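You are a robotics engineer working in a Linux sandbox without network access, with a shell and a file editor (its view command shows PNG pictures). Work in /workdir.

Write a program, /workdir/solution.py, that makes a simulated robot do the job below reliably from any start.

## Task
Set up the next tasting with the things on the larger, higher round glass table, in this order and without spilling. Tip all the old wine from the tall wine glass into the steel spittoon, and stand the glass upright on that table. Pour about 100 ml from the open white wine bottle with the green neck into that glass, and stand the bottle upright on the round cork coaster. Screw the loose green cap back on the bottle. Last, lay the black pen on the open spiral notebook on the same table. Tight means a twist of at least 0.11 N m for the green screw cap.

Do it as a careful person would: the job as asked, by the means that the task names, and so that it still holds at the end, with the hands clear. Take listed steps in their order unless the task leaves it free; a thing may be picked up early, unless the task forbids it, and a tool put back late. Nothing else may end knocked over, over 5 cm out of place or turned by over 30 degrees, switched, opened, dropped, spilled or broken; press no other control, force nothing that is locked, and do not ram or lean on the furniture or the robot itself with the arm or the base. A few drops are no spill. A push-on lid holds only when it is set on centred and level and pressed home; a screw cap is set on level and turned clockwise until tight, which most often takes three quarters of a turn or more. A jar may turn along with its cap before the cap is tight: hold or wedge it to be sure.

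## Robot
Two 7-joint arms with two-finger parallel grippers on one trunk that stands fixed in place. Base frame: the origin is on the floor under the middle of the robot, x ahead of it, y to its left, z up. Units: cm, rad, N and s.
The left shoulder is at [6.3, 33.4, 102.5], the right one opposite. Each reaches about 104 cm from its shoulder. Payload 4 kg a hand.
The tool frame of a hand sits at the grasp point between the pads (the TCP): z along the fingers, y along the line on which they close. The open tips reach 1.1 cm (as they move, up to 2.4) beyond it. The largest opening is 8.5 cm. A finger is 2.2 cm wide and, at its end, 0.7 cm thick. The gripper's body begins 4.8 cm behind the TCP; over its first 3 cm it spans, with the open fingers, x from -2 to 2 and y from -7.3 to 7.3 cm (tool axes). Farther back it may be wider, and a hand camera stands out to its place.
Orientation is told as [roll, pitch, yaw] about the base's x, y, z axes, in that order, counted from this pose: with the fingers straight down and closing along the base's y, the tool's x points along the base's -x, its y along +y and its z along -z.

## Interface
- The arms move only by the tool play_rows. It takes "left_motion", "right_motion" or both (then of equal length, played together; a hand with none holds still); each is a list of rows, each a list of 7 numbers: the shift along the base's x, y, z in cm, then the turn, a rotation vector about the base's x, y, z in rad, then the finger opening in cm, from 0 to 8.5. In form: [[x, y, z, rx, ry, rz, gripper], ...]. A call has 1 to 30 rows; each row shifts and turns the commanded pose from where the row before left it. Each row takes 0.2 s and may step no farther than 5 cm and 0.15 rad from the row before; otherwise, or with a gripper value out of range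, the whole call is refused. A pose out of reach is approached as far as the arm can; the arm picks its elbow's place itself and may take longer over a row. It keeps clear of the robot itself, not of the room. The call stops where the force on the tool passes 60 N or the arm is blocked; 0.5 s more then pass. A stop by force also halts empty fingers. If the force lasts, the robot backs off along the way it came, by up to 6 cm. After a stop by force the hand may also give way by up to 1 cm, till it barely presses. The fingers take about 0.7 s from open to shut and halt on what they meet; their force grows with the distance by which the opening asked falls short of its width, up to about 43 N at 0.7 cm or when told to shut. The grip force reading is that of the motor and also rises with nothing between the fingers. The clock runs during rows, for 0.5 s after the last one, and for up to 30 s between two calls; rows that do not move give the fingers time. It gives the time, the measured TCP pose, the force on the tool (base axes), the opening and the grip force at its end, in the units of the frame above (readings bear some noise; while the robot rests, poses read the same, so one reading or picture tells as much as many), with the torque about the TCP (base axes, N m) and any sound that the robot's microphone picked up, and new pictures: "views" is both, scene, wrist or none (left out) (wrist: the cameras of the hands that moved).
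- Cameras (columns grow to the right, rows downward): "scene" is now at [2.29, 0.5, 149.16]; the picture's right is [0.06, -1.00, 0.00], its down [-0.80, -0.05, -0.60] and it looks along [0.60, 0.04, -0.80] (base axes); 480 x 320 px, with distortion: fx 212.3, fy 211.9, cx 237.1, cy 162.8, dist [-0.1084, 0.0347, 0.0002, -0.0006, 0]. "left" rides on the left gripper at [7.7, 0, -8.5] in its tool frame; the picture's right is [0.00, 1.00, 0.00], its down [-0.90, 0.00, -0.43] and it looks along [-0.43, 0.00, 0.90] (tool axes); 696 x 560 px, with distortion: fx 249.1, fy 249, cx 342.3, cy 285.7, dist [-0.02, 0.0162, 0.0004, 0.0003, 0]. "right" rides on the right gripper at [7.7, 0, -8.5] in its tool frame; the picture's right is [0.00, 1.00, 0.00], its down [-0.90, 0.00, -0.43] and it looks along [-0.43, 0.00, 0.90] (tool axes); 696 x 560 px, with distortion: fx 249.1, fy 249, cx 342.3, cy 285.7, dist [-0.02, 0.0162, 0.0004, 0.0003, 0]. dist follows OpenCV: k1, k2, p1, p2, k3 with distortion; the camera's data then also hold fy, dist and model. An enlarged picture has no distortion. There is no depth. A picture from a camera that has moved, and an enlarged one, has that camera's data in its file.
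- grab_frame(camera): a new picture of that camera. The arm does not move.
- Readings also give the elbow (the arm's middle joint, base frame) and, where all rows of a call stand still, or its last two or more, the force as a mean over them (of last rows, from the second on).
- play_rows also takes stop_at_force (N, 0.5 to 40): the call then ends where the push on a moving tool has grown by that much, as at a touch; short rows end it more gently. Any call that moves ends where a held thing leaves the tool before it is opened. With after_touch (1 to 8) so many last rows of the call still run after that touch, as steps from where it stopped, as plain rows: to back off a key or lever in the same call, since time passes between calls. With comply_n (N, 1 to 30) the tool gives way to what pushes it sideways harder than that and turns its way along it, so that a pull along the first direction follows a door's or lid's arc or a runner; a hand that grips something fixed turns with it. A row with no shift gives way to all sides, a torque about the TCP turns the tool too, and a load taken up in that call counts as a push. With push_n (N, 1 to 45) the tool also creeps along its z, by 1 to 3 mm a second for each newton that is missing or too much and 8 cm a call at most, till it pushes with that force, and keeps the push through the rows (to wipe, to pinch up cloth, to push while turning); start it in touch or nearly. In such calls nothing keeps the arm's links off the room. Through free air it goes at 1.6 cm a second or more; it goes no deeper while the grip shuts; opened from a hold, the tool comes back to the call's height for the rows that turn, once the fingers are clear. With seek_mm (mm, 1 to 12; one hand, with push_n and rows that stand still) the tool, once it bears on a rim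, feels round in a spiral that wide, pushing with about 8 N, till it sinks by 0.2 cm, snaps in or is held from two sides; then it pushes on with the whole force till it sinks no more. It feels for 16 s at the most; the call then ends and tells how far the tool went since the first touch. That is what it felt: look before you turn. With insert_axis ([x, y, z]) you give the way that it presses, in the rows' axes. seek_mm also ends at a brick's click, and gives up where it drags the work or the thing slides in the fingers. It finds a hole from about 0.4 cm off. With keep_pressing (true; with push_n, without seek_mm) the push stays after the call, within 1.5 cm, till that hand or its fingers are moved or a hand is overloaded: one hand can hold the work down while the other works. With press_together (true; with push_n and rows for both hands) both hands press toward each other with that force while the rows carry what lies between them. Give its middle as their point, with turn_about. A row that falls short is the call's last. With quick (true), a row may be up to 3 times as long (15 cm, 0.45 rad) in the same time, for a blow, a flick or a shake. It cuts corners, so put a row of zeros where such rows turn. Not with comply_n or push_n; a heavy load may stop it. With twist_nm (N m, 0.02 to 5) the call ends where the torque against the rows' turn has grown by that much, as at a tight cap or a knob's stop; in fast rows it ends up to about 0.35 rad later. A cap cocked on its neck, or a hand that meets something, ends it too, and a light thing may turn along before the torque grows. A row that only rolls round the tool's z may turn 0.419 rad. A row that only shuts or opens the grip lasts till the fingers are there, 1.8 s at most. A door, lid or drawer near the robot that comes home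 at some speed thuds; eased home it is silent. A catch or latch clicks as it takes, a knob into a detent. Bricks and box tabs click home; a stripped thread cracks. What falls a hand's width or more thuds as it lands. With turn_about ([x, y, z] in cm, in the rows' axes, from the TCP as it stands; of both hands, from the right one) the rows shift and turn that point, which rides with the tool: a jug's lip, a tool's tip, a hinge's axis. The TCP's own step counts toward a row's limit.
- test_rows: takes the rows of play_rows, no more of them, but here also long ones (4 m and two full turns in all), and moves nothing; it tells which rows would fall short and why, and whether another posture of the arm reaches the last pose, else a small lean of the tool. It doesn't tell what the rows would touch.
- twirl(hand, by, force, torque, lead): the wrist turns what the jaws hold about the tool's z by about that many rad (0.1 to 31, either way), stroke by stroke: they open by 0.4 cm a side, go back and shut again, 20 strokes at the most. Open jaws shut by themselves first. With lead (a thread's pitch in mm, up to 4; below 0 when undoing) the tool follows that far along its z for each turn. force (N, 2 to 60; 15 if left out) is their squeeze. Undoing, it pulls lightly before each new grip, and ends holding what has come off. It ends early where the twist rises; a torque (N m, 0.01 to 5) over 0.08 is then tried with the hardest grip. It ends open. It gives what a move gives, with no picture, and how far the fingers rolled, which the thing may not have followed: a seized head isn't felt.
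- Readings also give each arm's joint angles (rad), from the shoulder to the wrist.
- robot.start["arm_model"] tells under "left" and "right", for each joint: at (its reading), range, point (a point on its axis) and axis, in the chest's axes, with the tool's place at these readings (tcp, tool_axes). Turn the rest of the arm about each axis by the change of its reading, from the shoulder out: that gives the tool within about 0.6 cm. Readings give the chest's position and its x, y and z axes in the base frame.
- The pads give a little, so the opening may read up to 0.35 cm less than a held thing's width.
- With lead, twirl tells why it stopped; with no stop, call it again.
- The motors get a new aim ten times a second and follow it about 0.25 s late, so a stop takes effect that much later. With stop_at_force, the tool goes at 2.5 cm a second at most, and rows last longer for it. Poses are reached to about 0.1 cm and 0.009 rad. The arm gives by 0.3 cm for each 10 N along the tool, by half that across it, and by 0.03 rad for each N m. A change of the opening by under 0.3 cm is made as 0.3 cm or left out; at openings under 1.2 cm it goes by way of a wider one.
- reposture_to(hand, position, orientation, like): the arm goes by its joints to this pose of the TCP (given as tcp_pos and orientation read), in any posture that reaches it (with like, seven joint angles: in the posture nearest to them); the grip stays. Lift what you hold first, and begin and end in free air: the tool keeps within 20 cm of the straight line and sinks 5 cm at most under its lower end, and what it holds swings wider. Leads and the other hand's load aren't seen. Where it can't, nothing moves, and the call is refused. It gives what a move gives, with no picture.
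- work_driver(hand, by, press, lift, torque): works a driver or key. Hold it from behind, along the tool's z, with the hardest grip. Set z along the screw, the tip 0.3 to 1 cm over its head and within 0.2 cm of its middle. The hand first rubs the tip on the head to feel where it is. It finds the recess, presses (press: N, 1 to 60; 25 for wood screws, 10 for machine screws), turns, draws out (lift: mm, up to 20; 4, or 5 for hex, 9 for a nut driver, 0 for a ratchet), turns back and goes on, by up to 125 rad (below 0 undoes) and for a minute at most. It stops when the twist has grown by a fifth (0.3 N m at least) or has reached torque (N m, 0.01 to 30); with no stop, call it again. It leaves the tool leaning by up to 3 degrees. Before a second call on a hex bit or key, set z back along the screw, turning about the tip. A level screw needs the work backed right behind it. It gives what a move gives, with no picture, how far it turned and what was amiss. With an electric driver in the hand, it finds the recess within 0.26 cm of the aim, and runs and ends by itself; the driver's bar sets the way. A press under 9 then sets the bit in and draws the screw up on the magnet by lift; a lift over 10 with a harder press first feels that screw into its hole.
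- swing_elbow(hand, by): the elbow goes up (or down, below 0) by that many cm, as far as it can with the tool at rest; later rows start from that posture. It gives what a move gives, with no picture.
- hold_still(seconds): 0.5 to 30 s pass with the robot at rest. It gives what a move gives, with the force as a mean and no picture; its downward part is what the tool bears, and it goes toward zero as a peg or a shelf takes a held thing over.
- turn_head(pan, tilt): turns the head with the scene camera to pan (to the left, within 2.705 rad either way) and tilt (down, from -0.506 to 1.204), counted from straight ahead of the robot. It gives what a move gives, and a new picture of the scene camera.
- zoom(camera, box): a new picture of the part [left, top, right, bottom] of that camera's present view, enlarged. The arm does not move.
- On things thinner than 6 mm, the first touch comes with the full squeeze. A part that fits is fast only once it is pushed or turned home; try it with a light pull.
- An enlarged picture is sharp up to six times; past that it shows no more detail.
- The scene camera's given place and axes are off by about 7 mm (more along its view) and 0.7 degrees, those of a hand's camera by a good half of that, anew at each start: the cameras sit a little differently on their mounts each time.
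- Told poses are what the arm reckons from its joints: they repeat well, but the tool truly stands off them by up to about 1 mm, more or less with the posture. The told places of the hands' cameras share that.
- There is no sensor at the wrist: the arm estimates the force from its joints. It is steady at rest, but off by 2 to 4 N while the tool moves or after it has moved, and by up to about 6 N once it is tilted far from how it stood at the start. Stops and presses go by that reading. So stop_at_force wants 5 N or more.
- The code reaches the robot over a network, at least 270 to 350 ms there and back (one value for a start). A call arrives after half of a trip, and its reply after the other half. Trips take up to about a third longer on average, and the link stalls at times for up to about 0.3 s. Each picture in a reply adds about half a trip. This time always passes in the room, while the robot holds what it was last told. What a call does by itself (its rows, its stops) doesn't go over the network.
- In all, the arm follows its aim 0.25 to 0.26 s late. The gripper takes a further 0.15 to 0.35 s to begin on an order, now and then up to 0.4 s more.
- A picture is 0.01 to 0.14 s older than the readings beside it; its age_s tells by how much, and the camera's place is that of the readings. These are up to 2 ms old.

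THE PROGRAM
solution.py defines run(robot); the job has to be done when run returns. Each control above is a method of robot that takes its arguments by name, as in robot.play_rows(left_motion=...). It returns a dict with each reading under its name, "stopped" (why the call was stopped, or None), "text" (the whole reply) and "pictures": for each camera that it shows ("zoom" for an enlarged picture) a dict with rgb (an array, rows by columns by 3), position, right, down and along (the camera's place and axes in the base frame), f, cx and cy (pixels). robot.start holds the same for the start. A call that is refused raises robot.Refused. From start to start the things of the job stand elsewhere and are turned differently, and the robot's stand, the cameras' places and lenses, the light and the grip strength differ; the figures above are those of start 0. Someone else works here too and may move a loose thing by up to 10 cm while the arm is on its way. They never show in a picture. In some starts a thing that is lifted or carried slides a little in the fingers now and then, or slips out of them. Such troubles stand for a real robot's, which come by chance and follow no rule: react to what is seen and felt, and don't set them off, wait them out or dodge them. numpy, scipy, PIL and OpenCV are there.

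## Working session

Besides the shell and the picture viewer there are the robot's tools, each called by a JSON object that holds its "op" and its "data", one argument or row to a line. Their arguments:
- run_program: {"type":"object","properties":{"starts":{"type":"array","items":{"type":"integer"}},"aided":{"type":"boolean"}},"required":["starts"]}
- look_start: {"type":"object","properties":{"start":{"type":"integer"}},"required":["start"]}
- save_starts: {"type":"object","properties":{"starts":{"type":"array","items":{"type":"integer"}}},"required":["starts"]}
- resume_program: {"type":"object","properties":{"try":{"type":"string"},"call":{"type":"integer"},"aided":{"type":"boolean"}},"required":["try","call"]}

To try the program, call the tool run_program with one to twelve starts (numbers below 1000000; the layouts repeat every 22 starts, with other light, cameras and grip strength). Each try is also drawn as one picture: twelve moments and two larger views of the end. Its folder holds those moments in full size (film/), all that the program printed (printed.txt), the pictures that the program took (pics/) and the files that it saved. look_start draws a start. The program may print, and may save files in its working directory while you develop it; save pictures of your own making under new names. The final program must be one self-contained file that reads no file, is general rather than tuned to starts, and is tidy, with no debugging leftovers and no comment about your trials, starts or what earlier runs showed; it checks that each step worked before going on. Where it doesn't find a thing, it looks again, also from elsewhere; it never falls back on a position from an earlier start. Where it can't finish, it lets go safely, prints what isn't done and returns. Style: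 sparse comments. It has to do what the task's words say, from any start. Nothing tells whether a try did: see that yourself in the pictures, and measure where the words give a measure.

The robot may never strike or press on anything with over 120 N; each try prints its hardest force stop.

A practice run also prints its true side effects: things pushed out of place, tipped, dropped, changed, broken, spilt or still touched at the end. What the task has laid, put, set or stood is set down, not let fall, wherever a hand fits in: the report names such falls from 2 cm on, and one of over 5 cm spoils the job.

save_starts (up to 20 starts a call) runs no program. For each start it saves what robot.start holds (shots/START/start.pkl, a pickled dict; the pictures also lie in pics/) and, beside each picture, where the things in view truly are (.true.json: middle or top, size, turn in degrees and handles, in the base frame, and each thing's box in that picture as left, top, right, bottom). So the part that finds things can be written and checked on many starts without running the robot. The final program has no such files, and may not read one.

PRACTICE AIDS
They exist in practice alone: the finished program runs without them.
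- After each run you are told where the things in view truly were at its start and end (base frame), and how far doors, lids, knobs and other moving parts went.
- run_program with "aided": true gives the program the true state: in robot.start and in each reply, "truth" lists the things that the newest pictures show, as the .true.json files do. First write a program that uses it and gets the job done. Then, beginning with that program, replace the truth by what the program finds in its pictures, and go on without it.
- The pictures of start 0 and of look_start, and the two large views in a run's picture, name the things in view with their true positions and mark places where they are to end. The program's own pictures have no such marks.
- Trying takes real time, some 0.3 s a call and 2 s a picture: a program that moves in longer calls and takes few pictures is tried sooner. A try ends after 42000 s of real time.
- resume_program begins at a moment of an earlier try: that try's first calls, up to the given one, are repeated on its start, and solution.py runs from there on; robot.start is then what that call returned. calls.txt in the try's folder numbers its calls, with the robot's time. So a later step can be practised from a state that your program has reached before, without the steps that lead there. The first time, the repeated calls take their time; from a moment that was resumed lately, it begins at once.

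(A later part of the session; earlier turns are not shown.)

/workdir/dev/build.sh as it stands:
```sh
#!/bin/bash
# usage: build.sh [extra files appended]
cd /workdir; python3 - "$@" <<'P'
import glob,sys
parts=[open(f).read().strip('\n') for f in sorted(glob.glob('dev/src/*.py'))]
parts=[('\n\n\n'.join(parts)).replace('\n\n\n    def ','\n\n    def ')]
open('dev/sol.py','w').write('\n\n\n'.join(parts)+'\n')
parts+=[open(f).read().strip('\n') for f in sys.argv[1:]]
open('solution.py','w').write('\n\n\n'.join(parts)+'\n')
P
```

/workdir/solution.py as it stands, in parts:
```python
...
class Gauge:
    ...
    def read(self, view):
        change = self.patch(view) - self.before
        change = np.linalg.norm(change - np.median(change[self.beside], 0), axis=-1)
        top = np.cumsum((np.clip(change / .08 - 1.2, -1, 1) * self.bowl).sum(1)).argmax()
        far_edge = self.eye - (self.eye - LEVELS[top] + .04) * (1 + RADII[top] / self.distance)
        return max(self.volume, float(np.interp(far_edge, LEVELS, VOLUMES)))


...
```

```bash
cd /workdir && cat dev/src/40_scene.py dev/src/50_steps.py
```

```text
class Scene:
    """Where the things stand, as the cameras last showed."""

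    def __init__(self, cameras):
        self.cameras, self.places, self.lost, self.table_colours = cameras, {}, set(), {}

    def spot(self, name):
        return self.places[name][:3, 3]

    def cylinders(self, skip=(), names=('bottle', 'spittoon', 'glass')):
        return np.array([(*carry(place, (low + high) / 2 * UP)[:2], r, place[2, 3] + low, place[2, 3] + high)
                         for name, place in self.places.items() if name in names and name not in skip
                         for r, low, high in SHAPES[name]]).reshape(-1, 5)

    def flat_cylinders(self, skip=()):
        """The table, then the low things on it."""
        rows = [(*self.spot('table')[:2], TABLE_R, TABLE_Z - 3, TABLE_Z), *self.cylinders(skip, ('cap', 'coaster'))]
        patches = {'pen': ([(x, 0, 0) for x in np.linspace(-6.3, 6.3, 12)], .8, 2 * PEN_R),
                   'notebook': ([(x, y, 0) for x in np.linspace(-13, 13, 8) for y in np.linspace(-8, 8, 5)], 2.9, 1.2)}
        for name, (points, r, height) in patches.items():
            if name in self.places and name not in skip:
                rows += [(x, y, r, TABLE_Z, z + height) for x, y, z in carry(self.places[name], points)]
        return np.array(rows)

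    def room(self):
        return np.vstack([STAND, np.add(FURNITURE, (*self.spot('table')[:2], 0, 0, 0))])

    def expose(self, view):
        """Notes what colour the bare table has in a view."""
        chart = Chart(self.spot('table'), TABLE_R, TABLE_Z, 1)
        points = chart.points[chart.radius < TABLE_R - 2]
        points = points[to_cylinders(np.pad(points, ((0, 0), (0, 1)))[:, None], self.flat_cylinders()[1:]) > .5]
        colours, inside = view.sample(points[None])
        colours = colours[inside & ~view.hidden(points, self.cylinders())]
        colours = colours[colours[:, 1] > 1.08 * colours[:, 0]]
        if len(colours) > 15:
            self.table_colours[view.camera] = np.median(colours[colours.sum(1) >= np.percentile(colours.sum(1), 25)], 0)
        view.table_colour = self.table_colours.get(view.camera, TABLE_COLOUR)
        return view

    def find_table(self, views):
        chart = Chart((57, 0), 55, TABLE_Z, .7)
        for view in views:
            view.table_colour = TABLE_COLOUR
        self.places['table'] = chart.peaks([chart.circle(views, TABLE_R, (), .2)])[0]
        self.fit(['table'], [self.expose(view) for view in views], (3, 1.5))

    def candidates(self, name, views):
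        table, tall = self.spot('table'), self.cylinders([name])
        height = {'bottle': np.mean(SLEEVE), 'spittoon': SPITTOON_H, 'cap': 1.2}.get(name, .6)
        chart = Chart(table, TABLE_R + (16 if name == 'notebook' else 5), TABLE_Z + height, .25 if name in ('pen', 'glass') else .4)
        beyond = 99. * (chart.radius > TABLE_R + (3 if name == 'notebook' else -1))
        if name == 'glass':
            charts = [(Chart(table, TABLE_R + 5, TABLE_Z + z, .25), r) for z, r in ((.15, FOOT_R), (12.5, 4.2), (GLASS_H, RIM_R))]
            taken = np.min([np.hypot(*(chart.points[..., :2] - c[:2]).T).T - c[2] for c in tall] + [chart.radius + 9], 0) < 2.5
            return chart.peaks([sum(c.circle(views, r, tall, .02) for c, r in charts) - beyond - 99 * taken], count=4)
        if name == 'notebook':
            pages, spine = (chart.evidence(views, mark, tall) for mark in (bright, lambda t: -t.mean(-1) * 4))
            pages, spine, yaws, scores = pages[0] / (pages[1] + .5), spine[0] / (spine[1] + .5), np.arange(0, 180, 5), []
            for yaw in yaws:
                x, y = np.abs(chart.stencil(22, yaw))
                edge = np.maximum(x - BOOK_SIZE[0] / 2, y - BOOK_SIZE[1] / 2)
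                scores.append(chart.blob(pages, edge < 0, edge < 2.5) + chart.blob(spine, (x < .5) & (edge < 0), (x < 3) & (edge < 0)) / 3 - beyond)
            return chart.peaks(scores, yaws, 1)
        if name == 'pen':
            votes, count = chart.evidence(views, thin, tall)
            usable = chart.radius < TABLE_R - .3
            for x, y, r, _, _ in self.cylinders((), ('cap', 'coaster')):
                usable &= np.hypot(chart.points[..., 0] - x, chart.points[..., 1] - y) > r + .5
            if 'notebook' in self.places:
                x, y, _ = np.abs(carry(np.linalg.inv(self.places['notebook']), chart.points)).transpose(2, 0, 1)
                edge = np.maximum(x - BOOK_SIZE[0] / 2, y - BOOK_SIZE[1] / 2)
                usable = usable & (edge > 1.2) | (edge < -.6) & (x > 1.3)
            votes, yaws, scores = votes / (count + .5), np.arange(0, 180, 4), []
            votes = np.where(usable, np.maximum(votes, votes / 2), -.1)
            for yaw in yaws:
                x, y = np.abs(chart.stencil(9, yaw))
                bar, flanks = (x < 6) & (y < .4), (x < 6) & (y > .9) & (y < 1.6)
                scores.append(chart.mean(votes, bar) - chart.mean(np.maximum(votes, 0), flanks) - beyond)
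            return chart.peaks(scores, yaws)
        mark, radius = {'bottle': (green, NECK_R), 'spittoon': (black, 5.9), 'coaster': (orange, COASTER_R), 'cap': (green, CAP_R)}[name]
        return chart.peaks([chart.disc(chart.evidence(views, mark, tall)[0], radius, 2) - beyond])

    def sightings(self, name, views, reach):
        return [Sighting(view, name, self.places[name], reach, self.cylinders([name])) for view in views]

    def fit(self, names, views, reaches=(.6, .35, .3), calibrate=False):
        priors = {name: (self.places[name], FREEDOM.get(name, (3, 3, 0, 0, 0, 0))) for name in names}
        for reach in reaches:
            adjust([s for name in names for s in self.sightings(name, views, reach)], self.places, priors,
                   self.cameras.mounts if calibrate else None)

    def settle(self, name, views, reach=1.5):
        """Slides a thing onto the edges near its place. Returns the share of its outline that shows, and how much is in view."""
        if name in ('pen', 'notebook', 'spittoon'):
            self.fit([name], views, (reach, reach, .8))
        else:
            shifts = Chart((0, 0), reach, 0, .1).points.reshape(-1, 3)
            score = sum(s.agreement(shifts) for s in self.sightings(name, views, 1.5 * reach))
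            self.places[name] = shifted(self.places[name], shifts[np.argmax(score - .3 * np.linalg.norm(shifts, axis=1))])
        self.fit([name], views, (.4, .3))
        return self.support(name, views)

    def support(self, name, views):
        hits = []
        for s in self.sightings(name, views, .8):
            offsets, found = s.edges()
            hits += list(found & (abs(offsets) < max(2 * EDGE_ERROR.get(name, .07), s.pixel)))
        return float(np.mean(hits)) if hits else 0., len(hits)

    def find(self, name, views):
        """Searches the whole table for a thing; if that fails its old place is kept."""
        old, rated = self.places.get(name), []
        rival = 0 if old is None else self.support(name, views)[0] + .08
        for self.places[name] in self.candidates(name, views):
            share, count = self.settle(name, views)
            if share >= SUPPORT[name] and count >= 10 and (share > rival or apart(self.spot(name), old[:2, 3]) < 2):
                rated.append((share, self.places[name]))
        del self.places[name]
        if rated or old is not None:
            self.places[name] = max(rated[:1 if name != 'glass' else None], key=lambda r: r[0])[1] if rated else old
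        if rated and name == 'notebook' and self.ink(views) < 0:
            self.places[name] = rolled(self.places[name], 180)
        (self.lost.discard if rated else self.lost.add)(name)
        return bool(rated)

    def confirm(self, name, views, unless_within=0.):
        """Whether the views show a thing at about its place, which is then made exact; None if they cannot tell."""
        old = self.places[name]
        share, count = self.settle(name, views, 1.2)
        seen = share >= SUPPORT[name] and count >= 10
        if not seen or np.linalg.norm(self.spot(name) - old[:3, 3]) < unless_within:
            self.places[name] = old
        return seen or (False if count >= 20 else None)

    def look(self, cameras, points, subject=None):
        views = (self.cameras.look(camera, points, subject) for camera in cameras)
        return [self.expose(view) for view in views if view]

    def overview(self):
        return self.look(CAMERAS, around(self.spot('table'), TABLE_R + 2, TABLE_Z, TABLE_Z + SPITTOON_H))

    def close_up(self, name, cameras, margin=2.5):
        """Enlarged views of a thing, from those cameras that have some of it in sight."""
        place, views = self.places[name], []
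        for camera in cameras:
            points = carry(place, np.vstack([part[1] for part in outline(name, carry(np.linalg.inv(place), self.cameras.eye(camera)))]))
            if self.cameras.in_sight(camera, points, self.cylinders([name]), name).sum() >= 10:
                views += self.look([camera], np.vstack([points + margin * s * e for s in (-1, 1) for e in np.eye(3)]), name)
        return views

    def watch(self):
        """Looks whether anything has been moved, finds it anew, and returns the names of such things."""
        views, before = self.overview(), {name: self.spot(name) for name in SUPPORT if name in self.places}
        for name in before:
            seen = self.confirm(name, views, .6)
            if seen:
                self.lost.discard(name)
            elif seen is False or name in self.lost:
                self.find(name, views)
        return [name for name, spot in before.items() if apart(spot, self.spot(name)) > 2]

    def inspect(self, name, cameras):
        """Takes a thing's exact place from close by."""
        views = self.close_up(name, cameras)
        if not (views and self.confirm(name, views)):
            self.lost.add(name)
            raise Trouble(f'the {name} is not where it was')
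        return views

    def in_hand(self, arm, cameras=CAMERAS, unless_within=0.):
        """Measures how the held thing sits in the fingers. Returns whether it was seen."""
        name, expected = arm.held, arm.pose @ arm.grip
        self.places[name], (freedom, slides, pivots), rated = expected, PLAY[name], []
        views = self.close_up(name, cameras, 2.5 - min(slides) / 2)
        for slide, pivot in product(slides, pivots):
            self.places[name] = guess = arm.pose @ pose((0, 0, 0), turn((0, 1, 0), pivot)) @ arm.grip @ pose(slide * UP)
            for reach in (2, 1.5, .8, .4, .3) if views else ():
                adjust(self.sightings(name, views, reach), self.places, {name: (guess, freedom)}, frame=arm.pose)
            share, count = self.support(name, views)
            rated.append((share * (count >= 8) - .08 * bool(slide or pivot), self.places.pop(name)))
        share, place = max(rated, key=lambda r: r[0])
        if share >= SUPPORT[name] and np.linalg.norm((place - expected)[:3, 3]) > unless_within:
            arm.grip = np.linalg.inv(arm.pose) @ place
        return share >= SUPPORT[name]

    def ink(self, views):
        """How much more blue writing the notebook has on its +x half. The pad is blank, the inside of the cover is not."""
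        x, y = np.mgrid[-14:14:.1, -9.5:9.5:.1]
        points, ink = carry(self.places['notebook'], np.stack([x, y, 0 * x + PAGE_H], -1)), 0
        for view in views:
            colours, inside = view.sample(points)
            tint = view.tint(colours)
            blue = tint[..., 2] - tint[..., :2].mean(-1)
            seen = inside & ~view.hidden(points, self.cylinders()) & (abs(x) > 1.5)
            if seen.any():
                ink += (np.sign(x) * np.clip(blue - np.median(blue[seen]) - .08, 0, .1))[seen].sum()
        return ink
# ---------------------------------------------------------------- handling

class Handler:
    """Looking round, taking things and putting them down."""

    def __init__(self, robot):
        self.link = Link(robot)
        self.arms = {name: Arm(self.link, name) for name in HANDS}
        self.left, self.right = self.arms.values()
        self.cameras = Cameras(self.link, self.arms)
        self.scene = Scene(self.cameras)
        self.planner = Planner(self.arms, self.scene)

    def holder(self, name):
        return next((arm for arm in self.arms.values() if arm.held == name), None)

    def go_above(self, vantage):
        """Takes the free hands to a vantage point over the table."""
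        ahead, aside, height, yaw = VANTAGES[vantage]
        for arm in self.arms.values():
            goal = pose(self.scene.spot('table') + (ahead, aside * arm.side, height), hanging_hand(yaw * arm.side))
            posture = None if arm.held else arm.posture_for(goal, HANGING)
            if posture is not None and not (arm.rest is HANGING and self.planner.glide(arm, posture)):
                self.planner.park(arm, HANGING)
                self.planner.glide(arm, posture)

    def survey(self):
        """Finds the table and the things on it, and with them how the cameras really sit."""
        scene, landmarks = self.scene, ['spittoon', 'bottle', 'coaster']
        scene.find_table(list(self.cameras.wide.values()))
        views = scene.overview()
        for vantage in range(len(VANTAGES)):
            self.go_above(vantage)
            views += scene.overview()
            for name in landmarks:
                scene.places[name] = scene.candidates(name, views)[0]
            scene.fit(['table', *landmarks], views, (2, 1.5, 1, .6, .4, .3), calibrate=True)
            missing = [name for name in SUPPORT if not scene.find(name, views)]
            scene.fit([name for name in ('table', *SHAPES) if name not in missing], views, (.35, .3), calibrate=True)
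            if not set(missing) - {'pen'}:
                return
            views = views[-3:]
        raise Trouble(f'the {missing[0]} cannot be found')

    def locate(self, name):
        """Looks whether anything has been moved; if this thing is not seen, looks for it from one place after another."""
        self.scene.watch()
        views = []
        for vantage in range(len(VANTAGES)):
            if name in self.scene.lost:
                self.go_above(vantage)
                views += self.scene.overview()
                self.scene.find(name, views)
        if name in self.scene.lost:
            raise Trouble(f'the {name} cannot be found')

    def arrive(self, arm, options, what, rest=None):
        """Moves to the beginning of the best option, and makes sure that nothing has changed on the way."""
        option = self.planner.begin(arm, options, what, rest)
        self.check_grip(arm)
        moved = self.scene.watch()
        if moved:
            raise Trouble(f'the {moved[0]} has been moved')
        return option

    def take(self, arm, name, options, rest):
        """Each option has a leg from a place to look from to the grasp, and one that lifts."""
        scene, (arm.gap, width) = self.scene, GRASPS[name]
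        planned = scene.places[name]
        reach, lift = self.arrive(arm, options, f'the {name}', rest).legs[:2]
        scene.inspect(name, [arm.name, 'scene'])
        mend = scene.places[name] @ np.linalg.inv(planned)
        arm.move(*(mend @ key for key in reach.keys), step=1.5)
        arm.width = arm.fingers(0)
        if abs(arm.width - width) > min(.4, .75 * width):
            arm.fingers(GRASPS[name][0])
            arm.move(mend @ reach.keys[0], step=1.5)
            scene.lost.add(name)
            raise Trouble(f'the fingers missed the {name}')
        arm.held, arm.grip = name, np.linalg.inv(arm.pose) @ scene.places.pop(name)
        if name != 'spittoon':
            arm.grip[1, 3] -= carry(arm.grip, UP * np.linalg.inv(arm.grip)[2, 3])[1]
        arm.move(*(mend @ key for key in lift.keys[1:]), step=1.2)
        arm.burden = arm.weight
        self.check_grip(arm)

    def check_grip(self, arm):
        name = arm.held
        if name and arm.opening < arm.width - min(.4, arm.width / 2):
            self.let_go(arm, TABLE_Z)
            self.scene.lost.add(name)
            raise Trouble(f'the {name} slipped out of the fingers')

    def lower(self, arm, surface):
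        """Lowers the held thing until the surface bears it."""
        touched = np.inf
        for _ in range(5):
            near = max(0, (arm.aim @ arm.grip)[2, 3] - surface - .8)
            if not arm.feel([*np.arange(.4, near, .4), *(near + np.arange(.15, 2.2, .15))], 7):
                break
            above = (arm.pose @ arm.grip)[2, 3] - surface
            if above < .35 or touched - above < .3:
                return
            touched = above
        arm.move(shifted(arm.aim, 3 * UP), step=1)
        raise Trouble(f'the {arm.held} met nothing to stand on')

    def let_go(self, arm, surface):
        """Opens the fingers and draws them off."""
        name, place = arm.held, arm.pose @ arm.grip
        arm.fingers(GRASPS[name][0])
        arm.held = None
        self.scene.places[name] = pose(at(place[:2, 3], surface), turn(UP, bearing(place[:3, 0])))
        arm.move(arm.aim @ pose((0, 0, -BACK_OFF)), step=2.5)

    def take_from_side(self, arm, name, height, pitches):
        place, (gap, width), options = self.scene.places[name], GRASPS[name], []
        nearest = min(self.scene.cylinders([name]), key=lambda c: apart(c, place[:2, 3]) - c[2])
        lift = HOVER * UP + .9 * unit(at(place[:2, 3] - nearest[:2], 0))
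        for yaw, pitch in product(range(-120, 121, 8), pitches):
            grasp = pose(place[:3, 3] + height * UP, level_hand(yaw) @ turn((0, -1, 0), pitch))
            options.append(Option([Leg([grasp @ pose((0, 0, -BACK_OFF)), grasp], gap, None, (name,)),
                                   Leg([grasp, shifted(grasp, lift)], width, None, (name,))]))
        self.take(arm, name, options, LEVEL)

    def bring(self, arm, spots, surface, skip=(), turns=range(-176, 181, 8), hover=HOVER):
        """Carries the held thing to just above the best of the spots, each given with its cost."""
        name, load, options = arm.held, arm.load, []
        yaw = bearing((arm.aim @ arm.grip)[:3, 0])
        for (cost, spot), by in product(spots, turns):
            down = arm.holding(pose(at(spot, surface), turn(UP, yaw + by)))
            if down[0, 2] > -.6:
                legs = [Leg([shifted(down, hover * UP), down], arm.width, load, ('table', *skip)),
                        Leg([down, down @ pose((0, 0, -BACK_OFF))], GRASPS[name][0], None, skip)]
                options.append(Option(legs, cost + abs(by) / 30))
        self.arrive(arm, options, f'a place for the {name}', arm.rest)

    def stand(self, arm, spots, **how):
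        self.bring(arm, spots, TABLE_Z, **how)
        self.lower(arm, TABLE_Z)
        self.let_go(arm, TABLE_Z)

    def room_at(self, spots, foot, belly, skip=()):
        """The gaps that a thing with these radii would keep at the spots: to flat things, and to tall ones."""
        spots = np.pad(spots, ((0, 0), (0, 1)))[:, None]
        return (to_cylinders(spots + (0, 0, .5, foot), self.scene.flat_cylinders()[1:]),
                to_cylinders(spots + (0, 0, 14, belly), self.scene.cylinders(skip)))

    def free_spots(self, foot, belly, cost, skip=()):
        """The cheapest free spots on the table, each with its cost."""
        chart = Chart(self.scene.spot('table'), TABLE_R, TABLE_Z, .4)
        spots = chart.points[chart.radius < TABLE_R - foot - 1]
        low, tall = self.room_at(spots, foot, belly, skip)
        costs, found = cost(spots) + np.maximum(0, 3 - tall) ** 2, []
        for i in np.flatnonzero((low > .3) & (tall > .8))[np.argsort(costs[(low > .3) & (tall > .8)])]:
            if all(apart(spots[i], other) > .5 + .3 * len(found) for _, other in found):
                found.append((costs[i], spots[i]))
            if len(found) == 10:
                break
        return found

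    def put_down(self, arm):
        """Stands what a hand holds on the nearest free spot."""
        radius = PEN_LENGTH / 2 if arm.held == 'pen' else max(r for r, _, _ in SHAPES[arm.held])
        self.stand(arm, self.free_spots(radius + .5, radius + 1.5, lambda s: np.linalg.norm(s - arm.aim[:3, 3], axis=1)))
```

```bash
cd /workdir && cat dev/src/60_job.py
```

```text
# ---------------------------------------------------------------- the job

def tipped(lip, towards, degrees, height, radius, yaw):
    """The place of a vessel, turned by yaw and tipped towards a bearing, whose rim has its lowest point at lip."""
    tilt = turn(heading(towards + 90), degrees)
    return pose(lip - tilt @ (radius * heading(towards) + height * UP), tilt @ turn(UP, yaw))


def tipping_legs(grip, places, gap, load, skip):
    """From upright through the places; the first swing is about the hand."""
    keys = [place @ np.linalg.inv(grip) for place in places]
    upright = Rotation.align_vectors([UP], [places[0][:3, 2]])[0].as_matrix()
    return [Leg([pose(keys[0][:3, 3], upright @ keys[0][:3, :3]), *keys], gap, load, skip)]


def bottle_over(glass, towards, tilt, yaw):
    over = 1.3 + 3.3 * max(0, np.tan(np.radians(90 - tilt)))
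    return tipped(glass + .4 * heading(towards) + (GLASS_H + over) * UP, towards, tilt, BOTTLE_H, MOUTH_R, yaw)


def likeness(a, b):
    """How alike the patterns in two brightness maps are, from -1 to 1."""
    a, b = np.diff(a, axis=1), np.diff(b, axis=1)
    both = np.isfinite(a + b)
    return np.corrcoef(a[both], b[both])[0, 1] if both.sum() > 300 else np.nan


def still_wine(view, foot):
    """How much wine is at rest in the glass, by the bright line where it meets the near wall; 0 if there is none."""
    facing = heading(bearing(view.position - foot) + np.arange(-58, 59, 2))
    colours, _ = view.sample(foot + LEVELS[:, None, None] * UP + RADII[:, None, None] * facing)
    light = np.log(colours[..., :2] + 25).mean(-1)
    line = np.minimum(light[5:-5] - light[:-10], light[5:-5] - light[10:]).clip(-.1, .1).mean(1) * (LEVELS[5:-5] > 10.5)
    return float(VOLUMES[5 + line.argmax()]) if line.max() > .02 else 0.


class Gauge:
    """Reads the wine in the glass while it runs, from a resting camera, by how far up the bowl's looks have changed."""

    def __init__(self, view, foot, volume):
        across = np.arange(-5, 5, .08)
        self.distance, self.eye = apart(view.position, foot), view.position[2] - foot[2]
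        self.points = foot + LEVELS[:, None, None] * UP + across[:, None] * heading(bearing(foot - view.position) + 90)
        self.bowl = (abs(across) < .85 * RADII[:, None]) & (VOLUMES >= volume)[:, None]
        self.beside = abs(across) > RADII[:, None] + .4
        self.volume, self.before = volume, self.patch(view)

    def patch(self, view):
        return np.log(view.sample(self.points, .05)[0] + 25)

    def read(self, view):
        change = self.patch(view) - self.before
        change = np.linalg.norm(change - np.median(change[self.beside], 0), axis=-1)
        top = np.cumsum((np.clip(change / .08 - 1.2, -1, 1) * self.bowl).sum(1)).argmax()
        far_edge = self.eye - (self.eye - LEVELS[top] + .04) * (1 + RADII[top] / self.distance)
        return max(self.volume, float(np.interp(far_edge, LEVELS, VOLUMES)))


class Tasting(Handler):
    """The steps of the job. Each may be begun again after a Trouble."""

    def __init__(self, robot):
        super().__init__(robot)
        self.tippings, self.poured, self.turned = 0, 0., 0.
        # The spittoon's home goes along with it when somebody else moves it from where it was left.
        self.spittoon_home, self.spittoon_left = np.zeros((2, 3))

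    def spittoon_middle(self):
        return carry(self.scene.places['spittoon'], SPITTOON_H / 2 * UP)

    def spittoon_spots(self, cost):
        return self.free_spots(SPITTOON_FOOT_R, SPITTOON_R + .2, cost, ['spittoon'])

    def move_spittoon(self, cost):
        """Lifts the spittoon by its rim and stands it on the free spot that costs least."""
        arm, scene = self.right, self.scene
        if not arm.held:
            self.locate('spittoon')
            place, (gap, width), options = scene.places['spittoon'], GRASPS['spittoon'], []
            if self.spittoon_left is not None:
                self.spittoon_home = self.spittoon_home + self.spittoon_middle() - self.spittoon_left
                self.spittoon_left = self.spittoon_middle()
            for (price, spot), side, way in product(self.spittoon_spots(cost)[::3], range(0, 360, 15), (-90, 90)):
                grasp = place @ pose(SPITTOON_R * heading(side) + (SPITTOON_H - 1) * UP, hanging_hand(side + way))
                down = shifted(grasp, spot - place[:3, 3])
                options.append(Option([Leg([grasp @ pose((0, 0, -BACK_OFF)), grasp], gap, None, ('spittoon',)),
                                       Leg([grasp, shifted(grasp, 2.5 * UP)], width, None, ('spittoon',)),
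                                       Leg([down, shifted(down, (BACK_OFF + 2) * UP)], gap, None, ('spittoon',))], price))
            self.take(arm, 'spittoon', options, HANGING)
        self.spittoon_left = None
        self.stand(arm, self.spittoon_spots(cost), turns=[0, -10, 10], hover=2.5)
        scene.inspect('spittoon', [arm.name, 'scene'])
        self.spittoon_left = self.spittoon_middle()

    def from_home(self, spots):
        return np.linalg.norm((spots - self.spittoon_home)[..., :2], axis=-1)

    def straying(self, spots):
        return 3 * self.from_home(spots) + 40 * np.maximum(0, self.from_home(spots) - 3.5) ** 2

    def clear_coaster(self):
        def in_the_way():
            return apart(self.scene.spot('coaster'), self.scene.spot('spittoon')) < BOTTLE_R + SPITTOON_R + .3
        if self.right.held == 'spittoon' or in_the_way():
            self.move_spittoon(self.straying)
            if in_the_way():
                raise Trouble('the spittoon still stands on the coaster')

    def return_spittoon(self):
        if self.spittoon_left is None or self.from_home(self.spittoon_left) > 4.4:
            self.move_spittoon(self.straying)
            if self.from_home(self.spittoon_left) > 4.8:
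                raise Trouble('the spittoon is not back in its place')

    def empty_glass(self):
        arm, scene = self.right, self.scene
        if not arm.held:
            self.locate('glass')
            self.planner.ready(self.left, LEVEL)
            self.take_from_side(arm, 'glass', GLASS_GRASP, (0, 9))
        self.locate('spittoon')
        mouth, load, options = carry(scene.places['spittoon'], SPITTOON_H * UP), arm.load, []
        for towards, skew in product(range(0, 360, 15), (-90, -65, -40, 40, 65, 90)):
            yaw = towards + skew - bearing(np.linalg.inv(arm.grip)[:3, 2])
            places = [tipped(mouth - 1.2 * heading(towards) + (2 + max(0, 4.7 * np.tan(np.radians(98 - tilt)))) * UP,
                             towards, tilt, GLASS_H, RIM_R, yaw) for tilt in (65, 80, 96, 112, 130)]
            options.append(Option(tipping_legs(arm.grip, places, arm.width, load, ()), (90 - abs(skew)) / 8))
        keys, grip = self.arrive(arm, options, 'the spittoon', LEVEL).legs[0].keys, arm.grip
        scene.in_hand(arm, [arm.name, 'scene'], 1)
        if arm.grip is not grip:
            raise Trouble('the glass has slid in the fingers')
        scene.inspect('spittoon', CAMERAS)
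        keys = [shifted(key, carry(scene.places['spittoon'], SPITTOON_H * UP) - mouth) for key in keys]
        try:
            arm.move(*keys[:2], swing=.08)
            arm.play(trace(keys[1:], 1, .035)[1:])
            arm.wait(2.5)
        finally:
            arm.play(trace([arm.aim, *[key for key in keys if key[2, 0] >= arm.aim[2, 0] - .01][::-1]], 2, .1)[1:])
        self.check_grip(arm)
        self.tippings += 1

    def pouring_options(self, glass, grip, skip):
        load, options = place_balls(grip, shape_balls('bottle')), []
        for towards, skew in product(range(-180, 1, 12), (30, 50, 70, 90, 105)):
            yaw = towards + skew - bearing(np.linalg.inv(grip)[:3, 2])
            places = [bottle_over(glass, towards, tilt, yaw) for tilt in (55, FIRST_TILT, 82, LAST_TILT)]
            legs = tipping_legs(grip, places, GRASPS['bottle'][1], load, skip)
            spare = BOTTLE_REACH - self.left.linkage.lever(legs[0].keys[-1])
            if spare > 0:
                options.append(Option(legs, abs(90 - skew) / 8 + 2 * max(0, 10 - spare), (towards, yaw)))
        return options

    def glass_spots(self):
        """Free spots on the near right side where the bottle can get at the glass, each with a cost."""
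        scene = self.scene
        spots = np.array([scene.spot('table') + r * heading(a) for r in (15, 17, 19, 21.5) for a in range(190, 280, 6)])
        low, tall = self.room_at(spots, FOOT_R, 4.3)
        costs = np.maximum(0, 4 - low) ** 2 + np.maximum(0, 7 - tall) ** 2
        costs += np.maximum(0, 17 - np.linalg.norm(spots - scene.spot('coaster'), axis=1)) ** 2 / 2
        grip, found = np.linalg.inv(pose(BOTTLE_GRASP * UP, level_hand(0))), []
        for i in np.argsort(costs):
            if low[i] > .8 and tall[i] > 1.5 and all(apart(spots[i], other) > 2.9 for _, other in found):
                pours = self.planner.rank(self.left, self.pouring_options(spots[i], grip, ('arm', 'bottle')), 2, LEVEL)
                found.append((costs[i] + (pours[-1].cost if len(pours) == 2 else np.inf), spots[i]))
            if sum(cost < np.inf for cost, _ in found) == 4:
                break
        return [(cost, spot) for cost, spot in found if cost < np.inf]

    def stand_glass(self):
        if self.right.held:
            self.scene.watch()
            self.scene.in_hand(self.right, ['right', 'scene'], 1)
            self.stand(self.right, self.glass_spots())
        else:
            self.locate('glass')
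        views = self.scene.inspect('glass', CAMERAS)
        if any(still_wine(view, self.scene.spot('glass')) for view in views if view.camera == 'right') and self.tippings < 2:
            self.empty_glass()
            self.stand_glass()

    def take_bottle(self):
        if self.left.held and np.linalg.inv(self.left.grip)[2, 3] > BOTTLE_GRASP + 4.5:
            self.put_down(self.left)
        if not self.left.held:
            self.locate('bottle')
            self.take_from_side(self.left, 'bottle', BOTTLE_GRASP, (0,))

    def watch_glass(self, towards):
        """Brings the right hand's camera beside the glass, so high that the pouring arm stays out of its background."""
        arm, scene, options = self.right, self.scene, []
        glass, camera = scene.spot('glass'), self.cameras.on_tool('right')[:3, 3]
        for side, roll, pitch, distance in product(range(-170, -19, 10), (-90, 90), (0, 12), (22, 26)):
            axes = level_hand(side + 180) @ turn((0, -1, 0), pitch) @ turn(UP, roll)
            eye = glass + distance * heading(side) + 15 * UP
            if not hidden(eye, glass[None] + 12 * UP, np.zeros((0, 4)), scene.cylinders(['glass']) + (0, 0, 3, 0, 0))[0]:
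                cost = max(0, 45 - abs(side - towards)) + max(0, abs(side - towards) - 90) + pitch / 6 + distance / 2
                options.append(Option([Leg([pose(eye - axes @ camera, axes)], arm.gap)], cost))
        self.planner.begin(arm, options, 'a view of the glass', LEVEL)

    def side_view(self):
        return self.scene.look(['right'], around(self.scene.spot('glass'), 5, TABLE_Z + 8, TABLE_Z + GLASS_H + 6), 'bottle')[0]

    def pour(self):
        arm, scene = self.left, self.scene
        if self.poured > MEASURE - SHORTFALL:
            return
        self.take_bottle()
        self.locate('glass')
        best = self.planner.rank(arm, self.pouring_options(scene.spot('glass'), arm.grip, ('arm',)), 1)
        if not best:
            raise Trouble('there is no clear way to pour')
        self.watch_glass(best[0].tag[0])
        option = self.arrive(arm, self.pouring_options(scene.spot('glass'), arm.grip, ()), 'the glass')
        (upright, first), (towards, yaw) = option.legs[0].keys[:2], option.tag

        def tilted(degrees):
            return arm.holding(bottle_over(scene.spot('glass'), towards, degrees, yaw))
        try:
            arm.move(trace([upright, first])[-4], swing=.08)
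            self.check_grip(arm)
            scene.inspect('glass', ['right', 'scene'])
            if not scene.in_hand(arm, ['right', 'scene']):
                raise Trouble('the bottle cannot be seen in the hand')
            arm.play(trace([arm.aim, *[tilted(t) for t in (55, 64, FIRST_TILT)]], 1.2, .04)[1:])
            self.dose(arm, tilted)
        finally:
            tilt = np.degrees(np.arccos((arm.aim @ arm.grip)[2, 2]))
            arm.play(trace([arm.aim, *[tilted(t) for t in (FIRST_TILT, 64, 55) if t < tilt], upright], 2, .09)[1:])

    def dose(self, arm, tilted):
        """Tips the bottle little by little until the glass holds the measure."""
        glass, tilt, flow = self.scene.spot('glass'), FIRST_TILT, 0.
        gauge = Gauge(self.side_view(), glass, self.poured)
        while tilt < LAST_TILT:
            if flow < (7 if self.poured < 60 else 4):
                tilt += 1.3 if self.poured == gauge.volume else .7
            then = self.link.now()
            arm.play([tilted(tilt)])
            view = self.side_view()
            volume = gauge.read(view)
            print(f'tilt {tilt:.1f} t {self.link.now():.1f} v {volume:.1f}')
            if volume < gauge.volume + 1.5:
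                gauge = Gauge(view, glass, gauge.volume)
                self.poured, flow = gauge.volume, 0.
                continue
            self.poured, flow = volume, max(.1, (volume - self.poured) / (self.link.now() - then))
            seconds = (MEASURE - volume) / flow - POUR_LAG
            if seconds < 1.5:
                arm.play([tilted(tilt)] * max(0, round(seconds / .2)) + [tilted(tilt - 3), tilted(tilt - 6)])
                arm.wait(1)
                view = self.side_view()
                self.poured = still_wine(view, glass) or gauge.read(view)
                print(f'settled {self.poured:.1f}')
                if self.poured > MEASURE - SHORTFALL:
                    return
                arm.play([tilted(tilt - 3)])
        raise GiveUp('the bottle is empty')

    def stand_bottle(self):
        arm, scene, surface = self.left, self.scene, TABLE_Z + COASTER_H
        self.take_bottle()
        self.locate('coaster')
        coaster = scene.spot('coaster')
        spots = [(0, coaster)] + [(25 * r, coaster + r * heading(a)) for r in (.5, 1) for a in range(0, 360, 60)]
        self.bring(arm, spots, surface, ('coaster',))
        if scene.confirm('coaster', scene.close_up('coaster', ['right', 'scene'])) is False:
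            scene.lost.add('coaster')
            raise Trouble('the coaster is not where it was')
        if apart(scene.spot('coaster'), coaster) > .3:
            arm.move(shifted(arm.aim, scene.spot('coaster') - coaster))
        self.lower(arm, surface)
        self.let_go(arm, surface)
        scene.inspect('bottle', CAMERAS)
        if not self.bottle_on_coaster():
            raise Trouble('the bottle does not stand on the coaster')

    def bottle_on_coaster(self):
        return apart(self.scene.spot('bottle'), self.scene.spot('coaster')) < COASTER_R - BOTTLE_R + .3
```

```bash
cd /workdir && cat dev/src/70_finish.py; cat dev/log.py dev/dry.py
```

```text
    def take_cap(self):
        self.go_above(0)
        self.locate('cap')
        (gap, width), options = GRASPS['cap'], []
        for yaw in range(0, 360, 10):
            grasp = pose(self.scene.spot('cap') + CAP_GRASP * UP, hanging_hand(yaw))
            options.append(Option([Leg([shifted(grasp, 6 * UP), shifted(grasp, 2 * UP), grasp], gap, None, ('cap',)),
                                   Leg([grasp, shifted(grasp, 3 * UP)], width, None, ('cap',))]))
        self.take(self.left, 'cap', options, HANGING)

    def hover_over_neck(self, height):
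        """Brings the left hand over the bottle, with room in the wrist to turn clockwise."""
        arm, options = self.left, []
        if 'bottle' in self.scene.lost:
            self.locate('bottle')
        for yaw in range(0, 360, 15):
            over = pose(self.scene.spot('bottle') + (BOTTLE_H + height) * UP, hanging_hand(yaw))
            options.append(Option([Leg([rolled(over, a) for a in (0, 140, 280)], arm.span, arm.load)]))
        self.planner.begin(arm, options, 'the neck of the bottle', HANGING)

    def set_cap_on(self):
        arm, scene = self.left, self.scene
        if not arm.held:
            self.take_cap()
        self.hover_over_neck(CAP_GRASP + 2)
        above = arm.aim
        for offset in ((0, 0), (.13, 0), (-.13, 0), (0, .13), (0, -.13)):
            self.check_grip(arm)
            if not scene.in_hand(arm, ['left']):
                raise Trouble('the cap cannot be seen in the fingers')
            scene.inspect('bottle', ['left'])
            mouth = scene.spot('bottle') + BOTTLE_H * UP + above[:3, :2] @ offset
            for _ in range(3):
                miss = mouth + .45 * UP - (arm.pose @ arm.grip)[:3, 3]
                if np.hypot(*miss[:2]) > .06 or miss[2] < -.3:
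                    arm.move(shifted(arm.aim, miss), step=.8)
            arm.feel(np.arange(.1, 2.1, .1), 12)
            print('cap depth', mouth[2] - (arm.pose @ arm.grip)[2, 3], arm.reading('contact_force'))
            if (arm.pose @ arm.grip)[2, 3] < mouth[2] - .7:
                arm.held = None
                return
            arm.move(pose(at(arm.aim[:2, 3], above[2, 3]), arm.aim[:3, :3]), step=.8)
        raise Trouble('the cap did not go onto the neck')

    def label(self):
        """What the cameras see of the bottle's label: a brightness for each point, NaN where it is hidden."""
        foot, seen = self.scene.spot('bottle'), []
        for view in self.scene.look(['scene', 'right'], around(foot, BOTTLE_R, foot[2] + 2, foot[2] + 18)):
            facing = heading(bearing(view.position - foot) + np.arange(-55, 56, 3))
            points = foot + BOTTLE_R * facing + np.arange(3, 18, .2)[:, None, None] * UP
            colours, inside = view.sample(points, .15)
            inside &= ~view.hidden(points, self.scene.cylinders(['bottle']))
            seen.append(np.where(inside, np.log(colours + 25).mean(-1), np.nan))
        return np.concatenate(seen)

    def grip_cap(self):
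        """Takes hold of the cap that sits on the bottle."""
        arm = self.left
        if arm.gap:
            self.hover_over_neck(CAP_GRASP + 3)
            self.scene.inspect('bottle', CAMERAS)
            arm.move(pose(self.scene.spot('bottle') + (BOTTLE_H + CAP_GRASP - 1.3) * UP, arm.aim[:3, :3]), step=1)
            arm.fingers(0)
        if abs(arm.opening - GRASPS['cap'][1]) > .12:
            raise Trouble('the fingers missed the cap')

    def stroke(self, degrees):
        """Turns the cap clockwise while pressing on it, after a new grip if the wrist needs it. Returns how far."""
        arm = self.left

        def room():
            return np.degrees(self.link.readings["left joints allow a turn about the tool's z of"][0]) - 8
        if room() < 70:
            arm.fingers(GRASPS['cap'][1] + 1.4)
            level = pose(self.scene.spot('bottle') + (BOTTLE_H + CAP_GRASP - 1.2) * UP, hanging_hand(bearing(arm.aim[:3, 0])))
            level[:2, 3] = arm.pose[:2, 3]
            arm.play([level] + [rolled(level, -a) for a in 200 * eased(200 / 14)])
            arm.fingers(0)
            self.grip_cap()
        degrees = min(degrees, room())
        arm.play([arm.aim] * 3 + [rolled(arm.aim, a) for a in degrees * eased(degrees / 12)], push_n=15)
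        return degrees

    def screw_cap(self):
        """Pressed down as it is, the bottle only turns along with the cap at twice the twist that is wanted."""
        arm = self.left
        try:
            self.grip_cap()
            if not self.turned:
                self.turned = self.stroke(260)
            before = self.label()
            while self.turned < 1200:
                self.turned += self.stroke(80)
                after = self.label()
                print(f'stroke {self.turned:.0f} z {arm.pose[2, 3]:.2f} like {likeness(before, after):.2f} m {arm.reading("torque")[2]}')
                if likeness(before, after) < .5:
                    return
                before = after
            raise GiveUp('the cap does not get tight')
        finally:
            arm.fingers(GRASPS['cap'][0])
            arm.move(shifted(arm.aim, 6 * UP), step=2.5)

    @staticmethod
    def pen_grasps():
        """Tool poses in the pen's frame, and what each costs."""
        fingers = hand_balls(GRASPS['pen'][0])
        for along, side, tilt, lean in product((0, -2, 2, -4, 4), (0, 180), (0, -15, 15, -30, 30), (0, -7, 7)):
            grasp = pose((0, 0, 0), hanging_hand(side) @ turn((0, 1, 0), tilt) @ turn((1, 0, 0), lean))
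            corners = carry(grasp, [(x, y, fingertip(GRASPS['pen'][1])) for x in (-1.1, 1.1) for y in (-1.7, 1.7)])
            touch = carry(grasp, (np.sign(tilt) * -.8, 0, fingertip(GRASPS['pen'][1]) - .4))
            yield shifted(grasp, (along - touch[0], -touch[1], .15 - corners[:, 2].min())), along ** 2 / 3 + abs(tilt) / 6 + abs(lean)

    def laying_options(self, grip, skip):
        """Ways to lay the pen on the pad, over the table."""
        scene, options = self.scene, []
        load, fingers = place_balls(grip, shape_balls('pen')), hand_balls(GRASPS['pen'][0])
        for x, y, yaw, roll in product((-5.5, -8, -10.5), (-5, -2.5, 0, 2.5, 5), range(0, 360, 20), (0, -22, 22)):
            flat = pose((x, y, PAGE_H + .3), turn(UP, yaw))
            ends = carry(flat, [(-PEN_LENGTH / 2, 0, 0), (PEN_LENGTH / 2, 0, 0)])
            margin = min(np.min(-ends[:, 0] - 1.5), np.min(np.array(BOOK_SIZE) / 2 - np.abs(ends[:, :2])))
            place = scene.places['notebook'] @ flat @ pose(PEN_R * UP, turn((1, 0, 0), roll)) @ pose(-PEN_R * UP)
            out, down = apart(place[:3, 3], scene.spot('table')), place @ np.linalg.inv(grip)
            if margin > .8 and out < TABLE_R - 2 and down[0, 2] > -.3:
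                down = shifted(down, max(0, TABLE_Z + PAGE_H + .3 - lowest(down, fingers)) * UP)
                legs = [Leg([shifted(down, 5 * UP), down], GRASPS['pen'][0], load, ('notebook', *skip)),
                        Leg([down, down @ pose((0, 0, -BACK_OFF))], GRASPS['pen'][0], None, ('notebook', *skip))]
                options.append(Option(legs, max(0, 3 - margin) * 2 + max(0, out - 20) + abs(roll) / 4))
        return options

    def pen_offers(self):
        """Grasps from which the pen can be laid on the pad: the arm that does best, and its options."""
        place, (gap, width), best = self.scene.places['pen'], GRASPS['pen'], (np.inf, None, [])
        options = []
        for local, cost in self.pen_grasps():
            grasp = place @ local
            reach = [shifted(grasp @ pose((0, 0, -4)), 3 * UP), grasp @ pose((0, 0, -1.5)), grasp]
            options.append(Option([Leg(reach, gap, None, ('pen',)), Leg([grasp, shifted(grasp, 3 * UP)], width, None, ('pen',))],
                                  cost, np.linalg.inv(local)))
        for arm in (self.right, self.left):
            offers = []
            for option in self.planner.rank(arm, options, 8, HANGING):
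                if len(offers) < 3 and option.cost < best[0]:
                    lays = self.planner.rank(arm, self.laying_options(option.tag, ('arm', 'pen')), 2, HANGING)
                    offers += [option._replace(cost=option.cost + lays[1].cost)] if len(lays) == 2 else []
            if offers and min(o.cost for o in offers) < best[0]:
                best = (min(o.cost for o in offers), arm, offers)
        return best[1:]

    def from_pen(self, spots, reach):
        """The distances from the spots to points along the pen."""
        points = carry(self.scene.places['pen'], [(x, 0, 0) for x in np.linspace(-reach, reach, 15)])
        return np.linalg.norm((spots[..., None, :] - points)[..., :2], axis=-1)

    def free_pen(self):
        self.move_spittoon(lambda spots: self.from_home(spots) + 3 * np.maximum(0, 13 - self.from_pen(spots, 2).max(-1)) ** 2)

    def pen_on_pad(self):
        x, y, _ = carry(np.linalg.inv(self.scene.places['notebook']), self.scene.spot('pen'))
        return -BOOK_SIZE[0] / 2 + 2 < x < -2 and abs(y) < BOOK_SIZE[1] / 2 - 2

    def lay_pen(self):
        scene = self.scene
        if self.right.held == 'spittoon':
            self.free_pen()
        if not self.holder('pen'):
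            self.planner.retreat(self.left)
            self.locate('pen')
            if self.pen_on_pad():
                return
            pinned = self.from_pen(scene.spot('spittoon'), PEN_LENGTH / 2).min() < SPITTOON_FOOT_R + PEN_R + .2
            arm, options = (None, []) if pinned else self.pen_offers()
            if not arm:
                self.free_pen()
                self.locate('pen')
                arm, options = self.pen_offers()
            if not arm:
                raise Trouble('there is no room to take the pen')
            if arm is self.left:
                self.planner.retreat(self.right)
            self.take(arm, 'pen', options, HANGING)
        arm = self.holder('pen')
        if 'notebook' in scene.lost:
            self.locate('notebook')
        planned = scene.places['notebook']
        down = self.arrive(arm, self.laying_options(arm.grip, ()), 'the notebook', HANGING).legs[0].keys[1]
        scene.inspect('notebook', [arm.name, 'scene'])
        arm.move(scene.places['notebook'] @ np.linalg.inv(planned) @ down, step=1.2)
        self.let_go(arm, TABLE_Z + PAGE_H)
        scene.inspect('pen', [arm.name])
        if not self.pen_on_pad():
            raise Trouble('the pen does not lie on the page')
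        if arm is self.left:
            self.planner.retreat(arm)

    def withdraw(self):
        for arm in self.arms.values():
            if not arm.held:
                self.planner.retreat(arm)

    def look_over(self):
        """With the hands away, makes sure that what was put in place is still there."""
        self.withdraw()
        self.scene.watch()
        if self.left.held == 'bottle' or not self.bottle_on_coaster():
            self.stand_bottle()
        if self.holder('pen') or not self.pen_on_pad():
            self.lay_pen()
        self.withdraw()

    def leave_off(self):
        for arm in self.arms.values():
            if arm.held == 'spittoon':
                self.move_spittoon(self.straying)
            elif arm.held:
                self.put_down(arm)

    def steps(self):
        return [(self.survey, 'finding the things'),
                (self.clear_coaster, 'making room on the coaster'),
                (self.empty_glass, 'tipping the old wine into the spittoon'),
                (self.stand_glass, 'standing the glass on the table'),
                (self.pour, 'pouring 100 ml'),
                (self.stand_bottle, 'standing the bottle on the coaster'),
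                (self.set_cap_on, 'setting the cap on the bottle'),
                (self.screw_cap, 'screwing the cap tight'),
                (self.lay_pen, 'laying the pen on the notebook'),
                (self.return_spittoon, 'seeing that the spittoon is in its place'),
                (self.look_over, 'looking it all over with the hands away')]

    def attempt(self, step, times=5):
        """Returns what went wrong last, or None once the step has worked."""
        reason = None
        for _ in range(times):
            try:
                for arm in self.arms.values():
                    self.check_grip(arm)
                    if reason and arm.held in ('bottle', 'glass'):
                        self.scene.in_hand(arm, CAMERAS, 1)
                return step()
            except (Trouble, LookupError, ValueError) as trouble:
                print('trouble', step.__name__, self.link.now(), trouble)
                reason = trouble
            except GiveUp as trouble:
                return trouble
        return reason


def run(robot):
    job = Tasting(robot)
    steps = job.steps()
    for i, (step, _) in enumerate(steps):
        reason = job.attempt(step)
        print('done', step.__name__, job.link.now())
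        if reason:
            print(f'Stopped because {reason}. Not done: {"; ".join(words for _, words in steps[i:])}.')
            if 'table' in job.scene.places and (job.attempt(job.leave_off, 2) or job.attempt(job.withdraw, 1)):
                print('The hands could not be brought clear.')
            return
    print(f'The tasting is set up, with about {job.poured:.0f} ml in the glass.')
import time as _time
_log = open('log.txt', 'w')
_call = Link.__call__
_n = [0, _time.time()]


def _logged(self, control, **arguments):
    t0 = _time.time()
    reply = _call(self, control, **arguments)
    _n[0] += 1
    line = f'{_n[0]} {control} cpu {t0 - _n[1]:.1f} wall {_time.time() - t0:.1f} t {self.now():.1f} '
    _n[1] = _time.time()
    for hand in HANDS:
        rows = arguments.get(hand + '_motion')
        if control != 'test_rows' and (rows or arguments.get('hand') == hand):
            line += f'{hand} rows {len(rows or ())} ' + ' '.join(
                f'{k} {np.round(reply[hand + "_" + key], 2).tolist()}' for k, key in
                (('p', 'tcp_pos'), ('o', 'orientation'), ('f', 'contact_force'), ('m', 'torque'), ('g', 'finger_gap'), ('q', 'joint angles'))).replace(', ', ',')
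    line += ' ' + str({k: v for k, v in arguments.items() if k not in ('left_motion', 'right_motion', 'position', 'orientation', 'like')})
    if reply.get('stopped'):
        line += ' STOP ' + reply['stopped']
    line += ''.join(f' {k}={v}' for k, v in reply.items() if 'sound' in k or 'heard' in k)
    _log.write(line + '\n')
    _log.flush()
    return reply


Link.__call__ = _logged
_truth = {}
_NAMES = {'wine glass': 'glass', 'steel spittoon': 'spittoon'}


def _note(*a):
    _log.write('# ' + ' '.join(map(str, a)) + '\n')
    _log.flush()


def _with_truth(self, control, **arguments):
    reply = _logged(self, control, **arguments)
    t = reply.get('truth')
    for thing in (t.get('things', []) if isinstance(t, dict) else t or []):
        for key, name in (('screw cap', 'cap'), ('wine glass', 'glass'), ('spittoon', 'spittoon'), ('pen', 'pen'), ('coaster', 'coaster'), ('wine bottle', 'bottle')):
            if key in thing['name'].replace('open', ''):
                _truth[name] = thing
    return reply


Link.__call__ = _with_truth
_inspect, _watch, _begin, _in_hand, _print = Scene.inspect, Scene.watch, Planner.begin, Scene.in_hand, print


def _error(scene, name):
    if name in _truth and name in scene.places:
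        middle = carry(scene.places[name], {'spittoon': SPITTOON_H / 2}.get(name, 0) * UP)
        return np.round(middle[:2] - _truth[name]['centre'][:2], 2).tolist()


def _inspect2(self, name, *a, **k):
    old = self.spot(name)
    try:
        views = _inspect(self, name, *a, **k)
    except Trouble:
        _note('inspect', name, 'FAILED', old.round(2).tolist())
        raise
    _note('inspect', name, 'moved', (self.spot(name) - old).round(2).tolist(), 'support', np.round(self.support(name, views), 2).tolist(), 'err', _error(self, name))
    return views


def _watch2(self, *a):
    old = {n: self.spot(n) for n in self.places}
    views = _watch(self)
    _note('watch', {n: (self.spot(n) - old[n])[:2].round(1).tolist() for n in old if n in self.places and apart(self.spot(n), old[n]) > .3}, 'lost', self.lost,
          'err', {n: _error(self, n) for n in _truth if n in self.places} if _truth else '')
    return views


def _begin2(self, arm, options, what, *a):
    option = _begin(self, arm, options, what, *a)
    _note('begin', arm.name, what, round(option.cost))
    return option


def _in_hand2(self, arm, *a):
    old = arm.pose @ arm.grip
    seen = _in_hand(self, arm, *a)
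    if arm.held in _truth:
        _note('held err', np.round((arm.pose @ arm.grip)[:2, 3] - _truth[arm.held]['centre'][:2], 2).tolist())
    _note('in_hand', arm.held, seen, [d.round(3).tolist() for d in difference(old, arm.pose @ arm.grip)])
    return seen


def print(*a):
    _note(*a)
    if not str(a[0]).startswith(('done', 'tilt', 'stroke', 'cap depth')):
        _print(*a)


Scene.inspect, Scene.watch, Planner.begin, Scene.in_hand = _inspect2, _watch2, _begin2, _in_hand2
import pickle as _pickle
_dumps = [0]


def _dump(scene, tag, views, **more):
    _dumps[0] += 1
    plain = [dict(v.__dict__, rgb=v.rgb.astype(np.uint8), blurred={}, mount=v.mount.copy()) for v in views]
    _pickle.dump(dict(views=plain, places=dict(scene.places), **more), open(f'dump_{_dumps[0]:03d}_{tag}.pkl', 'wb'))


_close_up, _side_view = Scene.close_up, Tasting.side_view


def _close_up2(self, name, *a):
    views = _close_up(self, name, *a)
    if name in ('glass', 'bottle'):
        _dump(self, name, views)
    return views


def _side_view2(self):
    view = _side_view(self)
    _dump(self.scene, 'side', [view], t=self.link.now())
    return view


Scene.close_up, Tasting.side_view = _close_up2, _side_view2
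_steps = Tasting.steps
Tasting.steps = lambda self: [s for s in _steps(self) if s[0].__name__ not in ('empty_glass', 'stand_glass', 'pour')]
```

```bash
cd /workdir && dev/build.sh dev/log.py dev/dry.py && python3 -c "import ast;ast.parse(open('solution.py').read())"
```

```text
(no output)
```

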